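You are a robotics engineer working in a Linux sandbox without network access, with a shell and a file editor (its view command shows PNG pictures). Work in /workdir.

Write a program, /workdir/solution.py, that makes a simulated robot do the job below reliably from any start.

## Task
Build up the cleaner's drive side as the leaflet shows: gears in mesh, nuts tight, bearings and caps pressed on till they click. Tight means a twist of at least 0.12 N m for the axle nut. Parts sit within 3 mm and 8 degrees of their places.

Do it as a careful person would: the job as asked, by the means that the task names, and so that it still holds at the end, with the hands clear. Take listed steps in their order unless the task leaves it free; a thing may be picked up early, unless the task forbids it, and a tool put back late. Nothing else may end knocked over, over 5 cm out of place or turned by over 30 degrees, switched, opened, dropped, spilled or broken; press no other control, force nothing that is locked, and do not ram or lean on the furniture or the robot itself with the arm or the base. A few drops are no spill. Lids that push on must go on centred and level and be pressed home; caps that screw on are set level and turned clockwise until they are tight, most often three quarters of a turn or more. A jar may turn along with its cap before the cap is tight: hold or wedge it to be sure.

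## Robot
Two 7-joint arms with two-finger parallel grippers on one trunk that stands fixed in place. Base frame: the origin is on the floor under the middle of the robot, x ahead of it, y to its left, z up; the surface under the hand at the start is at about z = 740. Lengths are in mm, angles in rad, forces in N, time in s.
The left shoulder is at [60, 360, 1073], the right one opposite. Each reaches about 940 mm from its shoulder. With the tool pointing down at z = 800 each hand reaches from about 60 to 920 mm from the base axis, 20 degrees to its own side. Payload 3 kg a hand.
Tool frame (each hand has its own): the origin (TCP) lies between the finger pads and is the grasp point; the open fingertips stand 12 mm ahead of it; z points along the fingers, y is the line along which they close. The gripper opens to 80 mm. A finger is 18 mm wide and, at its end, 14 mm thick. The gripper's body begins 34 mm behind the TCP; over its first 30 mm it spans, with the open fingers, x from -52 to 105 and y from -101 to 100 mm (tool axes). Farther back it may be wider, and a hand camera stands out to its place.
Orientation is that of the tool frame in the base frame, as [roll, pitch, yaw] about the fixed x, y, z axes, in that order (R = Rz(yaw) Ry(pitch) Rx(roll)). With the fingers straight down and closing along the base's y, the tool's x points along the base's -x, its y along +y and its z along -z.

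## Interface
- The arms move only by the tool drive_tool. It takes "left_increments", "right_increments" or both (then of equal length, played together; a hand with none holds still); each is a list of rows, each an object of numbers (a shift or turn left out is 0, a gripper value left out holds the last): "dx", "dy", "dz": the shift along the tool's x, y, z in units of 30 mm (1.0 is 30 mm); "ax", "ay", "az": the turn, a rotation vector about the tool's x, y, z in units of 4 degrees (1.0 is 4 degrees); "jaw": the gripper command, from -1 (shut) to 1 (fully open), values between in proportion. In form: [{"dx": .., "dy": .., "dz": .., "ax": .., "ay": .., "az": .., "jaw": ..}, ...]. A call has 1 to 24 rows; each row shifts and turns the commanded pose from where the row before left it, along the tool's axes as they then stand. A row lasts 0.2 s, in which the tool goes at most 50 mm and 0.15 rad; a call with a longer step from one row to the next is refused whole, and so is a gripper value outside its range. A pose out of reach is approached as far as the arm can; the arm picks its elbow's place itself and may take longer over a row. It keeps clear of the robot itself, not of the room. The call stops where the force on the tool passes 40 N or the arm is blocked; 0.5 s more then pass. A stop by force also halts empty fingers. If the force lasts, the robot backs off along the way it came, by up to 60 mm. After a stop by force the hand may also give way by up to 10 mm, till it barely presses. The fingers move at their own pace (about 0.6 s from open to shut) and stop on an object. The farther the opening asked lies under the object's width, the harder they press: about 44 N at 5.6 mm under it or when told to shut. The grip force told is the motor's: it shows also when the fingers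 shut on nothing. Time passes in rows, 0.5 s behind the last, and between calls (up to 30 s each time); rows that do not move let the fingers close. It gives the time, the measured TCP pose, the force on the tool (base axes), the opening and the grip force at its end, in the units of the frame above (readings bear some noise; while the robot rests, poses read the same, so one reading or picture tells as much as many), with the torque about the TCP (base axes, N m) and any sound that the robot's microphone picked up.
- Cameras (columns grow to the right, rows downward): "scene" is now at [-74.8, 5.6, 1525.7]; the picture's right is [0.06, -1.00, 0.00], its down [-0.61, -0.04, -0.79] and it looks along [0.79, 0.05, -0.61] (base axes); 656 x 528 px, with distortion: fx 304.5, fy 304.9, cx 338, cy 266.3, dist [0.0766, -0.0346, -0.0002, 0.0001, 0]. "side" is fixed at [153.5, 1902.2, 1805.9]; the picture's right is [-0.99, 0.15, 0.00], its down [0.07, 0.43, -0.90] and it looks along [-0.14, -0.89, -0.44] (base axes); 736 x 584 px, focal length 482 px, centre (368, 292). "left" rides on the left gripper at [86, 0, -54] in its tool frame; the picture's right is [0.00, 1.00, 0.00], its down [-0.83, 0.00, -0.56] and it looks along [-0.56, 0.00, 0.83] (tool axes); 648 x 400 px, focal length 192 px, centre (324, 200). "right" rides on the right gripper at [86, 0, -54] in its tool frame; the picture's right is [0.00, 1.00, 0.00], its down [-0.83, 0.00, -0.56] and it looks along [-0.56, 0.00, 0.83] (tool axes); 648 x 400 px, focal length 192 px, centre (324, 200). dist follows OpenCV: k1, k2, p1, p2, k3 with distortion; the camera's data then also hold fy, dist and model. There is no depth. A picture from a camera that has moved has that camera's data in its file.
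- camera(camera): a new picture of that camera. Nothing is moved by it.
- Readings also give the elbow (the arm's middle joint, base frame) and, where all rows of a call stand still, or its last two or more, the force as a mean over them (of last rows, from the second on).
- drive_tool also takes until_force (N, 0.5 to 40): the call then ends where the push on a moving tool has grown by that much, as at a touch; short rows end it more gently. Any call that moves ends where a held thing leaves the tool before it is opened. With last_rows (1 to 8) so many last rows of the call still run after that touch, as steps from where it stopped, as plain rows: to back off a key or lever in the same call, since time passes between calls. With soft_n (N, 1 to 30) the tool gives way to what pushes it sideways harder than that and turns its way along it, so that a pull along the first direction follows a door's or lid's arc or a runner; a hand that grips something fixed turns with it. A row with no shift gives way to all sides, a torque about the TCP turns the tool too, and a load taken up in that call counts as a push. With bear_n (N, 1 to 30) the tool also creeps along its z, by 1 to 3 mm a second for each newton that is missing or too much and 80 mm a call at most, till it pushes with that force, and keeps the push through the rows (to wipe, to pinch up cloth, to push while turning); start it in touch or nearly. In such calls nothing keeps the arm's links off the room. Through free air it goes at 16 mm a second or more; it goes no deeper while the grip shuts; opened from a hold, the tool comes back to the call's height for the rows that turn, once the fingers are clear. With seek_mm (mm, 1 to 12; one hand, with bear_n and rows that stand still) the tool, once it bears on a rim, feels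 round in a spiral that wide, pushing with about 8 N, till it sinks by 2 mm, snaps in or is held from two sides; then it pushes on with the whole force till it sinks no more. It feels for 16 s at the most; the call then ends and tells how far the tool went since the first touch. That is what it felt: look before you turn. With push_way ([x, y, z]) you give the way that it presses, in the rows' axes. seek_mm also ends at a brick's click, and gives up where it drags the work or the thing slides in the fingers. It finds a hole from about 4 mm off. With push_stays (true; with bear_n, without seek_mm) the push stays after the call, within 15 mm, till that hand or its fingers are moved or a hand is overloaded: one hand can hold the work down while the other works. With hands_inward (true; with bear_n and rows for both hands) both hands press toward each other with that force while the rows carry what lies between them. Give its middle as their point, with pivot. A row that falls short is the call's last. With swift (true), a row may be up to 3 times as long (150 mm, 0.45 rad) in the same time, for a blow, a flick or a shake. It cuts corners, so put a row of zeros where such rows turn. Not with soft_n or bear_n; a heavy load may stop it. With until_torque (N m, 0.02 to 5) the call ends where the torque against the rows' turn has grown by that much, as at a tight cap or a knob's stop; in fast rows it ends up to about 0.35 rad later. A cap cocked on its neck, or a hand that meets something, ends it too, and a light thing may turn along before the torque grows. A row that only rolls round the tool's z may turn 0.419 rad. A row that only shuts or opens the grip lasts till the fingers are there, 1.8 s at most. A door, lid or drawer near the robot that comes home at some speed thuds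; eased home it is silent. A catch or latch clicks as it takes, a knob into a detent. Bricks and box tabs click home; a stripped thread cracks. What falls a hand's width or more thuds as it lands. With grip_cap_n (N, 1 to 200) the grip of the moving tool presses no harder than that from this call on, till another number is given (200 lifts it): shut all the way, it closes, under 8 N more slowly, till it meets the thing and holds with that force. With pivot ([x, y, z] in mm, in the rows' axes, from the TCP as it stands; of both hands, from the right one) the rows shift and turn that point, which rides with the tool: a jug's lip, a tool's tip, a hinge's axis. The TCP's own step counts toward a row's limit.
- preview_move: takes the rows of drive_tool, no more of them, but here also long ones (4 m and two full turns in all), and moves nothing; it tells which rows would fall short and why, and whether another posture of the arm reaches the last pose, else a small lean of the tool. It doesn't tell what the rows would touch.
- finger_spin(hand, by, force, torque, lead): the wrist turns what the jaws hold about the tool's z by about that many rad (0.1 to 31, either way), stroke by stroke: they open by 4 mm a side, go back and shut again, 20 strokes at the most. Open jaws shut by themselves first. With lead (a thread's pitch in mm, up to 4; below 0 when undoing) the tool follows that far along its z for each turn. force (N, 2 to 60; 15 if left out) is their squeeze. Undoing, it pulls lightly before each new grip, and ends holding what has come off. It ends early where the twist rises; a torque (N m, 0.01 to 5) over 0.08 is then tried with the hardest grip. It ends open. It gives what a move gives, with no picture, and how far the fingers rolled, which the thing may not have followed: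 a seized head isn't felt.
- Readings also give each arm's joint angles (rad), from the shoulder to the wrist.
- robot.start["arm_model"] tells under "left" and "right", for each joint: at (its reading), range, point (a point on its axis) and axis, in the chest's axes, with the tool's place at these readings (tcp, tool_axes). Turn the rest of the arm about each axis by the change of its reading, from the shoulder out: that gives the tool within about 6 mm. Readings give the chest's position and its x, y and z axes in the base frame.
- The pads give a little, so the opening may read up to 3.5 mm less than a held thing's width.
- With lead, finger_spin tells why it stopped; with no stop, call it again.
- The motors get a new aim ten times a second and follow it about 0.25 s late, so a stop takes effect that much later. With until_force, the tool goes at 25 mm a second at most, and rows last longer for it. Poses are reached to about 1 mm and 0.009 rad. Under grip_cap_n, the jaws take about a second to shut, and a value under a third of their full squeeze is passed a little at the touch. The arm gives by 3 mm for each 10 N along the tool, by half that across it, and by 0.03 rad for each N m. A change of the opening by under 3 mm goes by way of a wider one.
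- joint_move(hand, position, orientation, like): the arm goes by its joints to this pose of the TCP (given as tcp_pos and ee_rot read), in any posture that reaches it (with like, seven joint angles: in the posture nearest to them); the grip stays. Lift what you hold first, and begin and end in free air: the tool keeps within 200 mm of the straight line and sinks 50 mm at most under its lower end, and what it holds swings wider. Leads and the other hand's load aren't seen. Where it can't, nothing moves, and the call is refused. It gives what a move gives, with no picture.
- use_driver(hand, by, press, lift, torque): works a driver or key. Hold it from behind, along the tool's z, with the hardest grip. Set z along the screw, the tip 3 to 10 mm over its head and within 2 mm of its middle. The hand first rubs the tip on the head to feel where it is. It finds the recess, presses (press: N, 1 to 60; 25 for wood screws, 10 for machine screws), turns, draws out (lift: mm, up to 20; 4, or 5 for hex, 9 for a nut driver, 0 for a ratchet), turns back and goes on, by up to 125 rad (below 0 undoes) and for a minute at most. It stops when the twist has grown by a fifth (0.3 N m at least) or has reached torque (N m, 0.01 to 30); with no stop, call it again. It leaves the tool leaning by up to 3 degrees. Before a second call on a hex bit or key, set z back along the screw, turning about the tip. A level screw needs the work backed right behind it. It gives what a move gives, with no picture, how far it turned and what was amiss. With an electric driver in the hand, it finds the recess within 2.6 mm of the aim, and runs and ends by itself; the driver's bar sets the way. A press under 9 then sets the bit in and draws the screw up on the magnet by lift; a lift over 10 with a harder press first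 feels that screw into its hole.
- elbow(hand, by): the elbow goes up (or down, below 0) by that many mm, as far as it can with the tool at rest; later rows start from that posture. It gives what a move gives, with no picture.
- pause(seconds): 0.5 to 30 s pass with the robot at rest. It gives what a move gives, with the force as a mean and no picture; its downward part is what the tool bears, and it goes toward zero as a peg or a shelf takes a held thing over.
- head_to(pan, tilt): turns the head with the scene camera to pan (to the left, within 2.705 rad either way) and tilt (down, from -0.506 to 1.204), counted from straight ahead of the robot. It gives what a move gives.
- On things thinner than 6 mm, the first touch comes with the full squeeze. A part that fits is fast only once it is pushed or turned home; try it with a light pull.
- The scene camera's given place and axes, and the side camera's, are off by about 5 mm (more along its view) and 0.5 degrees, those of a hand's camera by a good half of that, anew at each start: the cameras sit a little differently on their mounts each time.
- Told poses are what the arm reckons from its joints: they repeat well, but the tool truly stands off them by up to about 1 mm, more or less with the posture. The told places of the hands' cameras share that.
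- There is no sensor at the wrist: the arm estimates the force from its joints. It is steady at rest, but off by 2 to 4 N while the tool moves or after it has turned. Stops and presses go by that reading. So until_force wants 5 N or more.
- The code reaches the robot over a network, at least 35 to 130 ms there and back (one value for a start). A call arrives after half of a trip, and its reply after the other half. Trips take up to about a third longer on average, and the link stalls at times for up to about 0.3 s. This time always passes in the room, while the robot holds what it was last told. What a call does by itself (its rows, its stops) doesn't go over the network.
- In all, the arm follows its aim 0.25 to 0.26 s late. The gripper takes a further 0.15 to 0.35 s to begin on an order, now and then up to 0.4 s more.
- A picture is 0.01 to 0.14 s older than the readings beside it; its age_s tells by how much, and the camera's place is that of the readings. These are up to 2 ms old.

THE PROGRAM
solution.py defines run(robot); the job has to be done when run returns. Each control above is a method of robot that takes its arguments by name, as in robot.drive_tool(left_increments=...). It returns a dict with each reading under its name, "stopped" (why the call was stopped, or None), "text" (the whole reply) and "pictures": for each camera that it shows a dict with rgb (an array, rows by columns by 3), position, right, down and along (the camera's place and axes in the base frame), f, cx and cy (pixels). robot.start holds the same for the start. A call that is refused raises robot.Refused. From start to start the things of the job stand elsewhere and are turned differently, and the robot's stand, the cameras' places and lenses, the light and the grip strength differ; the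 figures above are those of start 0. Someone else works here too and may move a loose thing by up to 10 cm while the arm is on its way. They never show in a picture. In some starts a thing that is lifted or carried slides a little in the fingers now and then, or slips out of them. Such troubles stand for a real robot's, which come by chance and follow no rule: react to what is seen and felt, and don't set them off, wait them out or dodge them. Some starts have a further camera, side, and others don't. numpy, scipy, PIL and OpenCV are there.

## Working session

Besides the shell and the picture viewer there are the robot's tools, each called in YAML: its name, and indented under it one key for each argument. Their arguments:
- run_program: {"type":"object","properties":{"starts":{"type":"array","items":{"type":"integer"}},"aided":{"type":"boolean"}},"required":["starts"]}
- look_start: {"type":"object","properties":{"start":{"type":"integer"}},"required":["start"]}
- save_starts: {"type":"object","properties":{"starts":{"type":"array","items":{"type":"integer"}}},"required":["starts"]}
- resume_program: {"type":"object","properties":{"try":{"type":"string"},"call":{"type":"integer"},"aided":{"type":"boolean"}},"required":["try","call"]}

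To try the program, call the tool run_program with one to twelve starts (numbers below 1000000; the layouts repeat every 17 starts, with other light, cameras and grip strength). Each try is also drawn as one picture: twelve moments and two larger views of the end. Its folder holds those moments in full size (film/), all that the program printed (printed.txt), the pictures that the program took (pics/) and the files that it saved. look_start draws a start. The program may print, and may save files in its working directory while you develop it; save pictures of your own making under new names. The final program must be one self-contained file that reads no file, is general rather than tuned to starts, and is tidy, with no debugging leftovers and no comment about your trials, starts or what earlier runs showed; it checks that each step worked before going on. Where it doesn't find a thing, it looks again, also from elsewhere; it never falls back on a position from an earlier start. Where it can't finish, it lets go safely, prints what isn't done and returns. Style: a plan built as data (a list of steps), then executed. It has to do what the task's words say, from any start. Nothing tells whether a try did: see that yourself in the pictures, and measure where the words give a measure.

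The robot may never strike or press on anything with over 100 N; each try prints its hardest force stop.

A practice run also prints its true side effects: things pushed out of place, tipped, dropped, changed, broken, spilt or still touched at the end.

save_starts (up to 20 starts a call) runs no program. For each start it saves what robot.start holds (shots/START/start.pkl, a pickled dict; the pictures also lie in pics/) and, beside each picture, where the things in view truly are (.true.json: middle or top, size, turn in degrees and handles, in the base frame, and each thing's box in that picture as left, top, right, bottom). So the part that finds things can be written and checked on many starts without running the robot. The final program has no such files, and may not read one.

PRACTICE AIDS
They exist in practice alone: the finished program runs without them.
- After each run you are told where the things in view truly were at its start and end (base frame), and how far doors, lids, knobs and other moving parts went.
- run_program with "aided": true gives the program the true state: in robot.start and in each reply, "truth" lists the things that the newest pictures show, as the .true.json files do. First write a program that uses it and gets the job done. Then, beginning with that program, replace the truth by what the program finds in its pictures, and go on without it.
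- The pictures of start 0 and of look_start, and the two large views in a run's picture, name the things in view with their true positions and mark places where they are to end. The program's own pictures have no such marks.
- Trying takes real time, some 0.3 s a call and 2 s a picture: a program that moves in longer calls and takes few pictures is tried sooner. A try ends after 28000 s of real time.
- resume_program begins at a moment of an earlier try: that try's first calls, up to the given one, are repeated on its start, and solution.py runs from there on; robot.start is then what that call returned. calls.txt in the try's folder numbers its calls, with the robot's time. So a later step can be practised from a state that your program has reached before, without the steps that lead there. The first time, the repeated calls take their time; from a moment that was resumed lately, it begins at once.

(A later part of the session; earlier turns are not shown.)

```bash
cd /workdir && cat src/a_head.py src/b_things.py
```

```text
"""Builds up the drive side of the cleaner as its leaflet shows.

Lengths are in mm and angles in rad.  Heights of parts and pins count from the table.
A hand's pose is (x, y, z, yaw, pitch): at yaw 0 and pitch 0 the fingers point down and the
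camera is on the robot's side; a positive pitch leans the fingers away from the camera.
"""
import contextlib
import copy
import functools
import itertools
import math
import re
from dataclasses import dataclass

import cv2
import numpy as np
from scipy.ndimage import gaussian_filter, gaussian_filter1d, maximum_filter
from scipy.spatial import ConvexHull
from scipy.spatial.distance import cdist
from scipy.spatial.transform import Rotation


def turn_z(angle):
    c, s = math.cos(angle), math.sin(angle)
    return np.array([[c, -s, 0], [s, c, 0], [0, 0, 1]])


def turn_y(angle):
    c, s = math.cos(angle), math.sin(angle)
    return np.array([[c, 0, s], [0, 1, 0], [-s, 0, c]])


def tool_axes(pose):
    return turn_z(pose[3]) @ turn_y(math.pi - pose[4])


def wrap(angle, period=2 * math.pi):
    return (angle + period / 2) % period - period / 2


def unit(angle):
    return np.stack([np.cos(angle), np.sin(angle)], -1)


def length(vector):
    return np.linalg.norm(vector, axis=-1)


def rigid(position=(0, 0, 0), axes=np.eye(3)):
    matrix = np.eye(4)
    matrix[:3, :3], matrix[:3, 3] = axes, position
    return matrix


def nudge(values):
    """The rigid motion given by a shift and a rotation vector."""
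    return rigid(values[:3], Rotation.from_rotvec(values[3:6]).as_matrix())


def shift_and_turn(motion):
    return np.append(motion[:3, 3], Rotation.from_matrix(motion[:3, :3]).as_rotvec())


def standing(xy, z, yaw):
    return rigid((*xy, z), turn_z(yaw))


def yaw_of(placement):
    return math.atan2(placement[1, 0], placement[0, 0])


def apply(matrix, points):
    return points @ matrix[:3, :3].T + matrix[:3, 3]


def at_height(xy, z):
    return np.concatenate([xy, np.broadcast_to(z, np.shape(xy)[:-1])[..., None]], -1)


def rims(place, radius, foot, top):
    """Points round the foot and the top of an upright cylinder."""
    return np.vstack([at_height(place + radius * unit(np.linspace(0, 2 * math.pi, 8 + round(radius))), z)
                      for z in (foot, top)])


def grid(*spans):
    return np.stack(np.meshgrid(*spans, indexing='ij'), -1).astype(float)


def square(middle, half):
    """An area, given by its two corners."""
    return middle + np.array([[-half], [half]])


def cheapest(options, default=None):
    """The option whose first entry, its cost, is the lowest."""
    return min(options, key=lambda option: option[0], default=default)


def ramp(value, low, high):
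    return np.clip((value - low) / (high - low), 0, 1)


# ------------------------------------------------------------------ the things of the job

@dataclass(frozen=True)
class Kind:
    count: int
    colour: str
    radius: float
    height: float
    grip_width: float
    grip_low: float         # height of the fingertips over its foot when it is gripped
    face: float             # height of the face by which it is recognised
    teeth: int = 0
    zones: tuple = ()       # (inner radius, outer radius, look or number of teeth) on that face
    rings: tuple = ()       # (radius, height) of its sharp circular edges
    bulk: tuple = ()        # (x, y, top, radius) of cylinders that hold it, if one will not do
    fold: int = 0           # how many turns fit its place; 0 if any does
    stack: tuple = ()       # (radius, foot, top) of its true shape, if that is not the same both ways up

    @property
    def core(self):
        """The radius within which no other part can stand."""
        return self.radius - 3 if self.zones else 24

    @property
    def cylinders(self):
        return np.array(self.bulk or [(0, 0, self.height, self.radius)], float)

    @property
    def hull(self):
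        return np.vstack([rims((x, y), radius, 0, top) for x, y, top, radius in self.cylinders])

    @property
    def solids(self):
        """Its shape, as cylinders: (place, radius, foot, top)."""
        return ([((0, 0), *step) for step in self.stack]
                or [((x, y), radius - (2 if self.teeth else 0.5), 0, top) for x, y, top, radius in self.cylinders])

    def holds(self, points, margin):
        """Which of the points, given in its own axes, lie in it or within the margin of it."""
        return np.any([(length(points[..., :2] - place) < radius + margin)
                       & (abs(points[..., 2] - (foot + top) / 2) < (top - foot) / 2 + margin)
                       for place, radius, foot, top in self.solids], 0)


KINDS = {
    'spacer': Kind(2, 'brass', 9, 8, 17.5, 1.5, 8,
                   zones=((5, 6.3, 'round'), (8.2, 9.5, 'round'), (6.3, 8.3, 'brass'), (11, 15, 'wood')),
                   rings=((8.7, 8), (5.9, 8))),
    'pinion': Kind(1, 'grey', 17.5, 12, 33, 2, 12, 12,
                   zones=((3.5, 5.5, 'round'), (6.5, 11, 'white'), (13, 16, 12), (20, 24, 'wood')),
                   rings=((11.8, 12), (4.8, 12)), fold=6),
    'small gear': Kind(1, 'green', 22.5, 12, 43.5, 2, 12, 16,
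                       zones=((3.5, 5.5, 'round'), (6, 10, 'green'), (12, 16, 'green'), (25, 29, 'wood')),
                       rings=((16.7, 12), (12.8, 12), (5.4, 12)), fold=16),
    'large gear': Kind(1, 'brass', 27.5, 12, 53.5, 2, 12, 20,
                       zones=((3.5, 5.5, 'round'), (6, 14, 'brass'), (16, 21, 'brass'), (30, 34, 'wood')),
                       rings=((21.7, 12), (17.8, 12), (5.4, 12)), fold=20),
    'wheel': Kind(2, 'grey', 46, 43, 38, 35, 33, 24,
                  zones=((20, 45, 'grey'), (39.5, 40.5, 'round'), (45, 46.5, 'round'), (49, 56, 'wood')),
                  rings=((45.7, 33), (40, 33), (18.7, 43), (13.6, 43)),
                  bulk=((0, 0, 33, 46), (0, 0, 43, 19)), fold=24,
                  stack=((30, 0, 12), (15, 12, 19), (45.7, 19, 33), (18.7, 33, 43))),
    'bearing': Kind(2, 'grey', 13, 8, 25.5, 2, 8,
                    zones=((6, 12, 'grey'), (7.5, 10.5, 'round'), (12.2, 13.5, 'round'), (15, 19, 'wood')),
                    rings=((12.8, 8), (10.6, 8), (7.1, 8), (5.5, 8))),
    'nut': Kind(2, 'black', 14, 15, 26.5, 3, 15,
                zones=((3.8, 6.2, 'round'), (7.5, 12, 'grey'), (8.5, 10.5, 'plain'), (12.8, 14, 'round'),
                       (16, 20, 'wood')),
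                rings=((13, 15), (5.7, 15), (4.2, 15), (5.7, 0), (4.2, 0)),
                stack=((7, 0, 4.5), (13, 4.5, 15))),
    'roller': Kind(2, 'grey', 16.5, 18, 32, 5, 18,
                   zones=((3.8, 5.2, 'round'), (8, 15, 'white'), (9, 13, 'plain'), (15.2, 16.5, 'round'),
                          (19, 24, 'wood')),
                   rings=((15.8, 18), (4.4, 18))),
    'cover': Kind(1, 'blue', 54, 22, 9, 10, 8, fold=2,
                  bulk=(*((x, y, 8, 15) for x in (-20, 0, 20) for y in (-15, 15)), (42, 0, 8, 12), (-42, 0, 8, 12),
                        *((x, 0, 22, 7) for x in (-12, 0, 12)))),
    'cap': Kind(4, 'red', 8.5, 12, 15.5, 2.5, 12,
                zones=((0, 7, 'red'), (7.4, 8.6, 'round'), (11, 16, 'wood')),
                rings=((8, 12),)),
}

# The frame's own axes: u along it, toward the small gear, and v across it.
FRAME_OUTLINE = np.array([(180.6, -29.7), (180.6, 29.7), (125.2, 57.5), (-125.2, 57.5),
                          (-180.6, 29.7), (-180.6, -29.7), (-125.2, -57.5), (125.2, -57.5)])
PLATE_FOOT, PLATE_TOP = 4, 11
RIB_TOP, RIB_INSET, RIB_INSIDE = 15, 2.3, 48
AXLES = (90.9, 0), (-90.9, 0)
SMALL_PIN, SHAFT, LARGE_PIN = (40.45, 0), (5, 0), (-35.45, 0)
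ROLLER_PINS = (163, 0), (-163, 0)
POSTS = (5, 42), (5, -42)
# What stands on the plate, as cylinders: (place, radius, foot, top).
STUDS = [(place, *step) for places, steps in (
    (AXLES, ((4.9, 11, 64), (3.8, 64, 72))),
    ((SMALL_PIN, LARGE_PIN), ((9, 11, 19), (3.9, 19, 33.5))),
    ((SHAFT,), ((11, 11, 19), (3.7, 19, 33.5))),
    (ROLLER_PINS, ((4, 13, 32), (3, 32, 39))),
    (POSTS, ((7.2, 11, 36), (4, 36, 44.5), (3, 44.5, 51))),
) for place in places for step in steps]
POST_RADIUS, PIN_RADIUS, BOSS_TOP, AXLE_TOP = 7.2, 3.9, 19, 72

COVER_OUTLINE = np.array([(32, -26.7), (32, 26.7), (-32, 26.7), (-32, -26.7)])
COVER_EAR, COVER_EAR_RADIUS, COVER_HOLE_RADIUS = 42, 11.5, 4.5
COVER_HANDLE = np.array([(16.5, -4.5), (16.5, 4.5), (-16.5, 4.5), (-16.5, -4.5)])


def outside_by(outline, points):
    """How far the points lie outside a convex outline."""
    along = np.roll(outline, -1, 0) - outline
    normals = along[:, ::-1] * (1, -1) / length(along)[:, None]
    return (points @ normals.T - (outline * normals).sum(1)).max(-1)


def frame_corners(frame):
    return apply(frame, at_height(FRAME_OUTLINE, 0))[:, :2]


def outside_frame(points):
    return outside_by(FRAME_OUTLINE, points)


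def outside_cover(points):
    return np.minimum(outside_by(COVER_OUTLINE, points), length(abs(points) - (COVER_EAR, 0)) - COVER_EAR_RADIUS)


# ------------------------------------------------------------------ the plan

@dataclass(frozen=True)
class Step:
    name: str
    place: tuple            # in the frame's axes
    entry: float            # height of the part's foot where it meets its pin,
    let_go: float           # where the fingers leave it
    seat: float             # and where it is home
    turn: float = 0.0       # of a tooth, or of the cover's ears, from the frame's long axis
    finish: str = ''

    def __str__(self):
        return f'{self.name} at {self.place}'


PLAN = [
    *(Step('spacer', axle, 72, 30, 11) for axle in AXLES),
    Step('pinion', SHAFT, 34, 19, 19),
    Step('small gear', SMALL_PIN, 34, 19, 19, turn=math.pi / 16),
    Step('large gear', LARGE_PIN, 34, 19, 19, turn=math.pi / 20),
    *(Step('wheel', axle, 72, 18.5, 18.5) for axle in AXLES),
    *(Step('bearing', axle, 72, 61.5, 56, finish='press') for axle in AXLES),
    *(Step('nut', axle, 72, 70, 64, finish='tighten') for axle in AXLES),
    *(Step('roller', pin, 39, 13, 13) for pin in ROLLER_PINS),
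    Step('cover', SHAFT, 51, 36, 36, turn=math.pi / 2),
    *(Step('cap', pin, 39, 35, 32, finish='press') for pin in ROLLER_PINS),
    *(Step('cap', post, 51, 47, 44.5, finish='press') for post in POSTS),
]
```

```bash
cd /workdir && cat src/f_handling.py
```

```text
# ------------------------------------------------------------------ looking, fetching and making room

SURVEY_SPOTS = (560, 400), (790, 400), (770, 120), (560, 120)   # of the left hand; the right one's mirror them
SURVEY_HEIGHT, SURVEY_PITCH = 190, -0.42
LOOK_ASIDE, LOOK_OVER = 55, 90      # where the TCP is when the camera looks down on a point
PITCHES = np.radians([0, 8, -8, 16, -16, 24, -24, -30, -35, -40, -44, -48])
CARRY, CLIMB = 25, 14               # a load's least height over the table, and its climb in half a row
FINGER_ROOM = 11                    # how much wider than a part the fingers open to take it


def opening_for(part, exact):
    across = 35 if part.name == 'cover' and not exact else part.kind.grip_width
    return across + FINGER_ROOM


def tilt_cost(axis):
    """A part that is let go with its axis this way comes to rest upright, on its side or on its top."""
    return np.interp(math.degrees(math.acos(np.clip(axis[2], -1, 1))),
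                     (10, 45, 55, 100, 125, 180), (0, 250, 800, 800, 1400, 1600))


class Handler:
    """Finds the things on the table and moves them about."""

    def __init__(self, robot):
        self.hands = Hand(robot, 'left'), Hand(robot, 'right')
        self.place = Workplace()
        self.oriented = False
        self.survey_offsets = itertools.cycle([(0, 0), (20, -40), (30, 60), (-30, -70)])

    # -------- moving through free air

    def travel(self, hand, goal, jaw=None):
        """Goes up as far as need be, over to the goal and straight down to it."""
        for other in self.hands:
            if other is not hand:
                self.park(other)
        self.fly(hand, goal, jaw)

    def fly(self, hand, goal, jaw=None):
        """An empty hand goes above all that is on its way; a load is carried as low as will do."""
        if not hand.load:
            hand.unwind()
        limit = max(EASY_STRETCH, hand.stretch(hand.pose), hand.stretch(goal))
        way = [hand.pose, *poses_between(hand.pose, with_z(goal, hand.pose[2]), 11 if hand.load else 17, 0.065)]
        floors = np.array([self.place.clear_height(hand, hand.within_reach(pose, limit), jaw) for pose in way])
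        ends = hand.pose[2], goal[2]
        if hand.load:
            floors = floors.clip(self.place.table + CARRY + hand.load.placement[2, 3])
            floors[[0, -1]] = np.maximum(floors[[0, -1]], ends)
            marks = np.arange(len(way))
            heights = (floors - CLIMB * abs(marks - marks[:, None])).max(1)
        else:
            heights = np.linspace(*np.maximum(floors.max(), ends), len(way))
        up, over = with_z(hand.pose, heights[0]), with_z(goal, heights[-1])
        across = [hand.within_reach(with_z(pose, z), limit) for pose, z in zip(way[2::2], heights[2::2])]
        hand.go([*poses_along([hand.pose, up, up, *across, over], 40), *poses_between(over, goal, 25)], jaw)

    def park(self, hand):
        if length(hand.pose - hand.rest) > 5:
            self.fly(hand, hand.rest)

    def best_pose(self, hand, poses, opening, ignore=None, extra=lambda pose: 0):
        """The pose with the most room and the least strain, after its cost."""
        cylinders = self.place.cylinders(ignore)
        slack = 2.5 if hand.load else 0     # a load is set down by feel
        options = [(self.place.crowding(hand, with_z(pose, pose[2] + slack), opening, cylinders) + extra(pose)
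                    + 200 * abs(pose[4]) + 10 * max(0, hand.stretch(pose) - EASY_STRETCH)
                    + 3 * abs(pose[3] - hand.pose[3]), pose)
                   for pose in poses if hand.reaches(pose, FULL_STRETCH)]
        return cheapest(options, (math.inf, None))

    # -------- looking

    def poor_view(self, hand, pose):
        """A cost for a pose from whose yaw the camera can't be brought over its place."""
        return max(0, -hand.spare_reach(pose[:2] + LOOK_ASIDE * unit(pose[3])))

    def look_at(self, hand, xy, height, yaw, jaw=None):
        """Looks down on a point; if that is far out, the hand leans toward it."""
        pose = np.array([*(xy + LOOK_ASIDE * unit(yaw)), self.place.table + height + LOOK_OVER, yaw, 0])
        if hand.load:
            pose[2] += hand.load.placement[2, 3] - 50
            pose[2] = max(pose[2], self.place.clear_height(hand, hand.within_reach(pose)))
        while hand.stretch(pose) > EASY_STRETCH and math.cos(yaw - hand.heading(xy)) < -0.7 and pose[4] > SURVEY_PITCH:
            pose[4] -= 0.07
        self.travel(hand, hand.within_reach(pose), jaw)
        return hand.look()

    def survey_views(self):
        """Views of the whole table, from somewhat other places each time."""
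        views, aside = {}, next(self.survey_offsets)
        for hand in self.hands:
            views[hand] = []
            for spot in SURVEY_SPOTS:
                xy = np.add(spot, aside) * (1, hand.sign)
                yaw = hand.heading(xy) - hand.sign * math.pi
                self.travel(hand, hand.within_reach([*xy, self.place.table + SURVEY_HEIGHT, yaw, SURVEY_PITCH]), 80)
                views[hand].append(hand.look())
        return views

    def take_stock(self, views):
        """Lists the loose parts anew from views of the whole table; if some are lacking, from each view alone too."""
        place = self.place
        views = [view.without(place.fitted_bodies()) for own in views.values() for view in own]
        found = find_parts(views, FIELD, place.table)
        place.list_anew(found)
        if any(map(place.lacking, KINDS)):
            for view in views:
                found += find_parts([view], square(view.eye[:2], 260).clip(*FIELD), place.table)
            place.list_anew(found)
        top = TopView(views, FIELD, place.table, 4)
        place.mark_back(top)
        if not self.oriented:
            place.mark_extent(top)
        print('  stock', [(p.name, *p.xy.round().tolist(), round(float(p.score), 2)) for p in place.loose]) #D

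    def get_bearings(self):
        """Finds the frame, the table's height, the cameras' true places and the parts."""
        place = self.place
        views = self.survey_views()
        self.seek_frame(views)
        self.take_stock(views)
        heights = [self.touch_table(hand) for hand in self.hands]
        if np.ptp(heights) > 3:
            raise Trouble('the hands felt the table at different heights')
        place.table = place.frame[2, 3] = np.mean(heights)
        for hand in self.hands:
            hand.table = place.table
            self.calibrate(hand, views[hand])
        self.take_stock(views)
        self.oriented = True

    def touch_table(self, hand):
        """The table's height, as a hand feels it on its own side."""
        spots, room = self.place.free_spots(Part('cap', hand.position[:2]), [lambda spots: hand.sign * spots[:, 1]])
        spot = spots[np.argmax(np.minimum(room, 50) + 0.01 * np.minimum(hand.spare_reach(spots), 120)
                               - 100 * (hand.spare_reach(spots) < 30))]
        poses = [np.array([*spot, self.place.table + TIP + 2, yaw, 0]) for yaw in hand.yaws(spot)]
        cost, pose = self.best_pose(hand, poses, 0)
        if cost == math.inf:
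            raise Trouble('there is no room to touch the table')
        hand.jaw(0)
        self.travel(hand, with_z(pose, pose[2] + 20))
        hand.lower(pose[2] - 25, 6, 1)
        height = hand.position[2] - TIP_AT_TOUCH
        print('  table', hand.side, height) #D
        hand.rise(30)
        return height

    def calibrate(self, hand, survey):
        """Looks at the frame from all round to learn its place, the camera's and the fingers'."""
        place, views = self.place, survey[2:]
        near_first = sorted(ROLLER_PINS, key=lambda pin: -hand.spare_reach(place.on_frame(pin)))
        for share, turn, height in ((0.8, 1, 40), (0.1, 0.55, 70), (0.6, 0, 70), (0.2, -0.45, 40), (0, 1, 30)):
            xy = place.on_frame(np.multiply(near_first[0], share))
            views.append(self.look_at(hand, xy, height, hand.heading(xy) - hand.sign * turn * math.pi, 80))
        fits = [fit_camera(views, place.frame @ standing((0, 0), 0, turn)) for turn in (0, math.pi)]
        correction, frame, agree = max(fits, key=lambda result: result[2])
        print('  calibrated', hand.side, [round(f[2], 2) for f in fits], correction[:3], np.degrees(correction[3:]), frame[:3, 3], math.degrees(yaw_of(frame))) #D
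        if agree < 0.6:
            raise Trouble('the frame was not made out')
        hand.correction, place.frame = correction, standing(frame[:2, 3], place.table, yaw_of(frame))
        for view in survey + views:
            view.pose = view.told @ nudge(correction)
        hand.middle[1] = fit_fingers(views)

    def fit_frame(self, hand, view):
        """Corrects the frame's place from a view."""
        place = self.place
        view = view.without(place.fitted_bodies() + hand.load_bodies())
        edges = frame_edges(eye_in(place.frame, view), {step.place for step in place.fitted})
        for u, v, turn in sorted(grid((0, -12, 12), (0, -10, 10), (0, -0.09, 0.09, -0.18, 0.18)).reshape(-1, 3),
                                 key=lambda guess: length(guess * (1, 1, 100))):
            frame, agree = fit_shape(view, edges, place.frame @ standing((u, v), 0, turn),
                                     (6, 6, 0.3, 0.001, 0.001, 0.05), (12, 8, 5, 3, 2, 2))
            print('  frame', frame[:3, 3], round(math.degrees(yaw_of(frame)), 2), 'moved', frame[:2, 3] - place.frame[:2, 3], round(agree, 2)) #D
            if agree > 0.6:
                place.frame = standing(frame[:2, 3], place.table, yaw_of(frame))
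                return
        raise FrameLost('the frame is not where it was')

    def seek_frame(self, views):
        """Finds the frame roughly in views of the whole table; it keeps the nearer of its two directions."""
        place = self.place
        top = TopView(sum(views.values(), []), FIELD, place.table + PLATE_TOP, 4)
        found = find_blue(top, 'frame', outside_frame, 185, 60)
        print('  frame sought', found.xy, math.degrees(found.yaw), found.score) #D
        if found.score < (0.2 if place.fitted else 0.5):
            raise FrameLost('the frame is not to be seen')
        yaw = 0 if place.frame is None else yaw_of(place.frame)
        place.frame = standing(found.xy, place.table, yaw + wrap(found.yaw - yaw, math.pi))

    def refind_frame(self):
        views = self.survey_views()
        self.seek_frame(views)
        middle = self.place.on_frame(SHAFT)
        hand = max(self.hands, key=lambda hand: hand.spare_reach(middle))
        self.fit_frame(hand, self.look_at(hand, middle, 90, hand.heading(middle) - hand.sign * math.pi))
        self.take_stock(views)

    def examine(self, hand, part, yaw):
        """Looks at a part from above, or from aside if glare hides it; returns it with its exact place and turn."""
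        place = self.place
        for xy in (part.xy, part.xy - 60 * unit(hand.heading(part.xy))):
            view = self.look_at(hand, xy, part.kind.face, yaw).without(place.fitted_bodies())
            found = find_parts([view], square(part.xy, 130), place.table)
            if any(map(part.could_be, found)):
                break
        place.loose.remove(part)
        place.note([new for new in found if not any(new.name == old.name and new.clashes(old) for old in place.loose)])
        same = list(filter(part.could_be, place.loose))
        print('  seen', [(p.name, *p.xy.round().tolist(), round(float(p.score), 2)) for p in found]) #D
        if not same:
            raise Trouble(f'the {part.name} is not where it was')
        return pin_down(view, same[0], place.table)

    # -------- taking and putting down

    def grip_poses(self, hand, part, exact):
        """Poses in which the fingers can shut on a part; exact ones are upright and fit its teeth."""
        kind = part.kind
        if exact and part.name == 'cover':
            yaws = hand.yaws(part.xy, part.yaw, math.pi)
        elif exact and kind.teeth and part.name != 'wheel':
            yaws = hand.yaws(part.xy, part.yaw + math.pi / kind.teeth, 2 * math.pi / kind.teeth)
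        else:
            yaws = hand.yaws(part.xy, part.yaw)
        return [hand.centred(np.array([*(part.xy - 3 * math.sin(pitch) * unit(yaw)),
                                       self.place.table + kind.grip_low + tip_depth(pitch), yaw, pitch]))
                for pitch in PITCHES[:1 if exact else None] for yaw in yaws]

    def best_grip(self, hand, part, exact):
        def extra(pose):
            askew = abs(wrap(pose[3] - part.yaw, math.pi / 2)) if part.name == 'cover' else 0
            return self.poor_view(hand, pose) + 200 * askew

        return self.best_pose(hand, self.grip_poses(hand, part, exact), opening_for(part, exact), part, extra)

    def pick(self, hand, part, exact):
        place = self.place
        cost, pose = self.best_grip(hand, part, exact)
        if cost < math.inf:
            part = self.examine(hand, part, pose[3])
            cost, pose = self.best_grip(hand, part, exact)
        print('  pick', part.name, hand.side, part.xy, round(math.degrees(part.yaw), 1), 'cost', cost) #D
        if cost == math.inf:
            raise Trouble(f'the {part.name} is hemmed in or out of reach')
        over = part.kind.height - part.kind.grip_low + 6
        self.travel(hand, with_z(pose, pose[2] + over), opening_for(part, exact))
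        place.loose.remove(part)
        self.grip(hand, part, place.stand(part), pose, pose[4], 2)
        hand.rise(over)

    def grip(self, hand, part, placement, pose, level_pitch, short):
        """Lowers the open fingers to the pose, or that short of it, and shuts them on the part."""
        widest = hand.width - FINGER_ROOM + 3
        if hand.lower(pose[2], 10, 4) > short:
            raise Missing('was in the way of the fingers', part.name, part.xy)
        hand.jaw(0)
        if not min(widest - 8, part.kind.grip_width - 3.5) < hand.width < widest:
            raise Missing('did not come between the fingers', part.name, part.xy)
        placement = np.linalg.inv(hand.tool) @ placement
        print('  gripped', placement[:3, 3], hand.width) #D
        placement[1, 3] = hand.middle[1]
        hand.load = Load(part, placement, hand.width, level_pitch)

    def set_down_pose(self, hand, taker, keep_clear, elbow_room):
        spots, room = self.place.free_spots(hand.load.part, keep_clear)
        spare = taker.spare_reach(spots)
        costs = (length(spots - hand.position[:2]) + 10 * (elbow_room - room).clip(0) + 20 * (20 - spare).clip(0)
                 + 2000 * (spare < 0) + 50 * (-hand.spare_reach(spots)).clip(0))

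        def posture(pose):
            """A part that is left on its side is best taken again with its top toward the robot."""
            top = tool_axes(pose) @ hand.load.placement[:3, 2]
            return 2 * tilt_cost(top) + 300 * (top[2] < 0.6) * (1 + top[:2] @ unit(hand.heading(pose)))

        def ways(lean):
            for i in np.argsort(costs)[::3]:
                yaws = hand.yaws(spots[i], hand.pose[3], math.pi / 9)
                cost, pose = self.best_pose(hand, [hand.pose_to_set_down(spots[i], yaw, lean) for yaw in yaws],
                                            hand.width + 8, extra=posture)
                if cost < math.inf:
                    yield cost + costs[i] + 1000 * (1 - lean), pose

        leans = (1, 0.85, 0.7) if abs(hand.load.pitch) > 0.3 else (1,)
        options = [way for lean in leans for way in itertools.islice(ways(lean), 20)]
        if not options:
            raise Trouble(f'there is no room to put the {hand.load.part.name} down')
        return cheapest(options)[1]

    def put_down(self, hand, taker, keep_clear=(), elbow_room=35):
        """Sets what the hand holds on a free spot that the taker reaches with upright fingers."""
        place, part = self.place, hand.load.part
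        pose = self.set_down_pose(hand, taker, keep_clear, elbow_room)
        print('  put down', pose[:3], np.degrees(pose[3:]), math.degrees(hand.load.pitch)) #D
        self.travel(hand, with_z(pose, pose[2] + 12))
        hand.lower(pose[2] - 0.5, 7, 2)
        placement = hand.tool @ hand.load.placement
        place.loose.append(Part(part.name, placement[:2, 3], yaw_of(placement), part.score))
        hand.release()
        hand.rise(part.kind.height - part.kind.grip_low + 8)

    def able_hand(self, part):
        """The hand that can best take a part in some way, if one can."""
        costs = {hand: self.best_grip(hand, part, False)[0] - 0.1 * hand.spare_reach(part.xy) for hand in self.hands}
        return min((hand for hand in costs if costs[hand] < math.inf), key=costs.get, default=None)

    def shift(self, part, taker=None, keep_clear=()):
        """Moves a part to where the taker can get it, or just out of the way; or first what hinders that."""
        if len(keep_clear) > 5:
            raise Trouble(f'there is no room to move the {part.name}')
        hand = self.able_hand(part)
        if not hand:
            gaps = {p: length(p.xy - part.xy) - p.kind.radius for p in self.place.loose if p is not part}
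            others = [other for other in sorted(gaps, key=gaps.get)[:4] if gaps[other] < 110 and self.able_hand(other)]
            if not others:
                raise Trouble(f'the {part.name} is hemmed in or out of reach')
            other = next((other for other in others if self.frees(other, part)), others[0])
            self.shift(other, None, (*keep_clear, lambda spots: length(spots - part.xy) - 110))
            return
        spot, blockers = self.landing(part, (hand, taker or hand), keep_clear)
        if blockers:
            self.shift(blockers[0], None, (*keep_clear, lambda spots: length(spots - spot) - part.kind.radius - ROOM))
        else:
            self.pick(hand, part, False)
            self.put_down(hand, taker or hand, keep_clear)

    def landing(self, part, hands, keep_clear):
        """The spot for a part, within reach of these hands, on which the fewest others stand; and those."""
        spots, _ = self.place.free_spots(part, keep_clear, mind_parts=False)
        spots = spots[np.min([hand.spare_reach(spots) for hand in hands], 0) > 0]
        if not len(spots):
            raise Trouble(f'there is no room to put the {part.name} down')
        others = [other for other in self.place.loose if other is not part]
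        blocked = np.reshape([length(spots - other.xy) < other.kind.radius + part.kind.radius + ROOM + 5
                              for other in others], (-1, len(spots)))
        best = np.argmin(np.array([100 + other.kind.radius for other in others]) @ blocked)
        return spots[best], list(itertools.compress(others, blocked[:, best]))

    def frees(self, other, part):
        """Whether the part could be taken if the other one were gone."""
        self.place.loose.remove(other)
        hand = self.able_hand(part)
        self.place.loose.append(other)
        return hand is not None

    # -------- bringing the frame within reach

    def frame_spare(self, frame):
        """How much reach is left at the frame's hardest place."""
        spots = apply(frame, at_height(np.array([step.place for step in PLAN], float), 0))[:, :2]
        return np.max([hand.spare_reach(spots) for hand in self.hands], 0).min()

    def frame_goal(self):
        """The shift and turn that bring all the frame within reach with the least work."""
        place, options = self.place, []
        for x, y, turn in itertools.product(range(-200, 41, 10), range(-160, 161, 20), np.radians(range(-90, 91, 10))):
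            shift = np.array([x, y])
            end = place.track(shift, turn, 1)[0]
            if self.frame_spare(end) > 8 and outside_by(place.extent, frame_corners(end)).max() < 10:
                options.append((length(shift) + 200 * abs(turn), shift, turn))
        if not options:
            raise Trouble('there is no place for the frame within reach')
        options = sorted(options, key=lambda option: option[0])[:300]
        return min(options, key=lambda o: o[0] + 50 * len(place.in_the_way(place.track(*o[1:]))))[1:]

    def bring_frame(self):
        place = self.place
        if self.frame_spare(place.frame) > 0:
            return
        shift, turn = self.frame_goal()
        goal = place.track(shift, turn)[-1]
        print('  frame goal', shift, math.degrees(turn), [p.name for p in place.in_the_way(place.track(shift, turn))]) #D
        for _ in range(25):
            track = place.track(goal[:2, 3] - place.frame[:2, 3], wrap(yaw_of(goal) - yaw_of(place.frame)))
            if self.frame_spare(place.frame) > 0:
                return
            if in_the_way := place.in_the_way(track):
                self.shift(in_the_way[0], None, [lambda spots: place.off_track(track, spots)])
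            else:
                self.slide_frame(goal)
        raise Trouble('the frame could not be brought within reach')

    def frame_holds(self, hand, shift, turn):
        """The ways to slide the frame, as (cost, width, poses): by a post and a pin, or less surely by a post."""
        place = self.place
        loose = place.cylinders()[len(STUDS):]
        for post, pin in itertools.product(POSTS, (SMALL_PIN, LARGE_PIN, None)):
            centre, width = place.on_frame(post), 2 * POST_RADIUS
            if pin:
                span = place.on_frame(pin) - centre
                width = POST_RADIUS + length(span) + PIN_RADIUS
                centre += (width / 2 - POST_RADIUS) * span / length(span)
                yaws = hand.yaws(centre, math.atan2(span[0], -span[1]), math.pi)
                share = 1 / max(1, abs(turn) / 0.8)
                track = place.track(share * shift, share * turn)
            else:
                yaws, track = hand.yaws(centre), place.track(shift / max(1, length(shift) / 40), 0)
            motions = [frame @ np.linalg.inv(place.frame) for frame in track]

            def carried(pose, motion):
                return np.array([*apply(motion, pose[:3]), pose[3] + yaw_of(motion), pose[4]])

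            poses = [hand.centred(np.array([*centre, place.table + BOSS_TOP + 2.5 + tip_depth(pitch), yaw, pitch]))
                     for pitch in PITCHES[:9] for yaw in yaws]
            opening = width + FINGER_ROOM
            cost, pose = self.best_pose(
                hand, [pose for pose in poses if hand.reaches(carried(pose, motions[-1]))], opening,
                extra=lambda pose: place.crowding(hand, carried(pose, motions[-1]), opening, loose))
            if cost < math.inf:
                yield cost + (0 if pin else 1000), hand, width, [pose, *(carried(pose, motion) for motion in motions)]

    def slide_frame(self, goal):
        """Takes hold of the frame and slides it a stretch toward the goal."""
        place = self.place

        def best_hold(hands):
            shift, turn = goal[:2, 3] - place.frame[:2, 3], wrap(yaw_of(goal) - yaw_of(place.frame))
            holds = [hold for hand in hands for hold in self.frame_holds(hand, shift, turn)]
            print('  holds', [(round(h[0]), h[1].side, round(h[2]), np.degrees(h[3][0][3:]).round().tolist()) for h in holds], shift, math.degrees(turn)) #D
            if not holds:
                raise Trouble('there is no room to take hold of the frame')
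            return cheapest(holds)[1:]

        hand, width, poses = best_hold(self.hands)
        self.fit_frame(hand, self.look_at(hand, poses[0][:2], 60, poses[0][3]))
        hand, width, poses = best_hold([hand])
        self.travel(hand, with_z(poses[0], poses[0][2] + 36), width + FINGER_ROOM)
        if hand.lower(poses[0][2], 10, 4) > 2:
            raise Trouble('the fingers met something on their way to the frame')
        hand.jaw(0)
        if abs(hand.width - width) > 4:
            raise Trouble('the fingers did not get hold of the frame')
        before = hand.tool
        hand.follow(poses_along(poses, 7, 0.035))
        frame = hand.tool @ np.linalg.inv(before) @ place.frame
        place.frame = standing(frame[:2, 3], place.table, yaw_of(frame))
        hand.release(FINGER_ROOM)
        hand.rise(45)
        self.fit_frame(hand, self.look_at(hand, hand.pose[:2], 70, hand.pose[3]))
```

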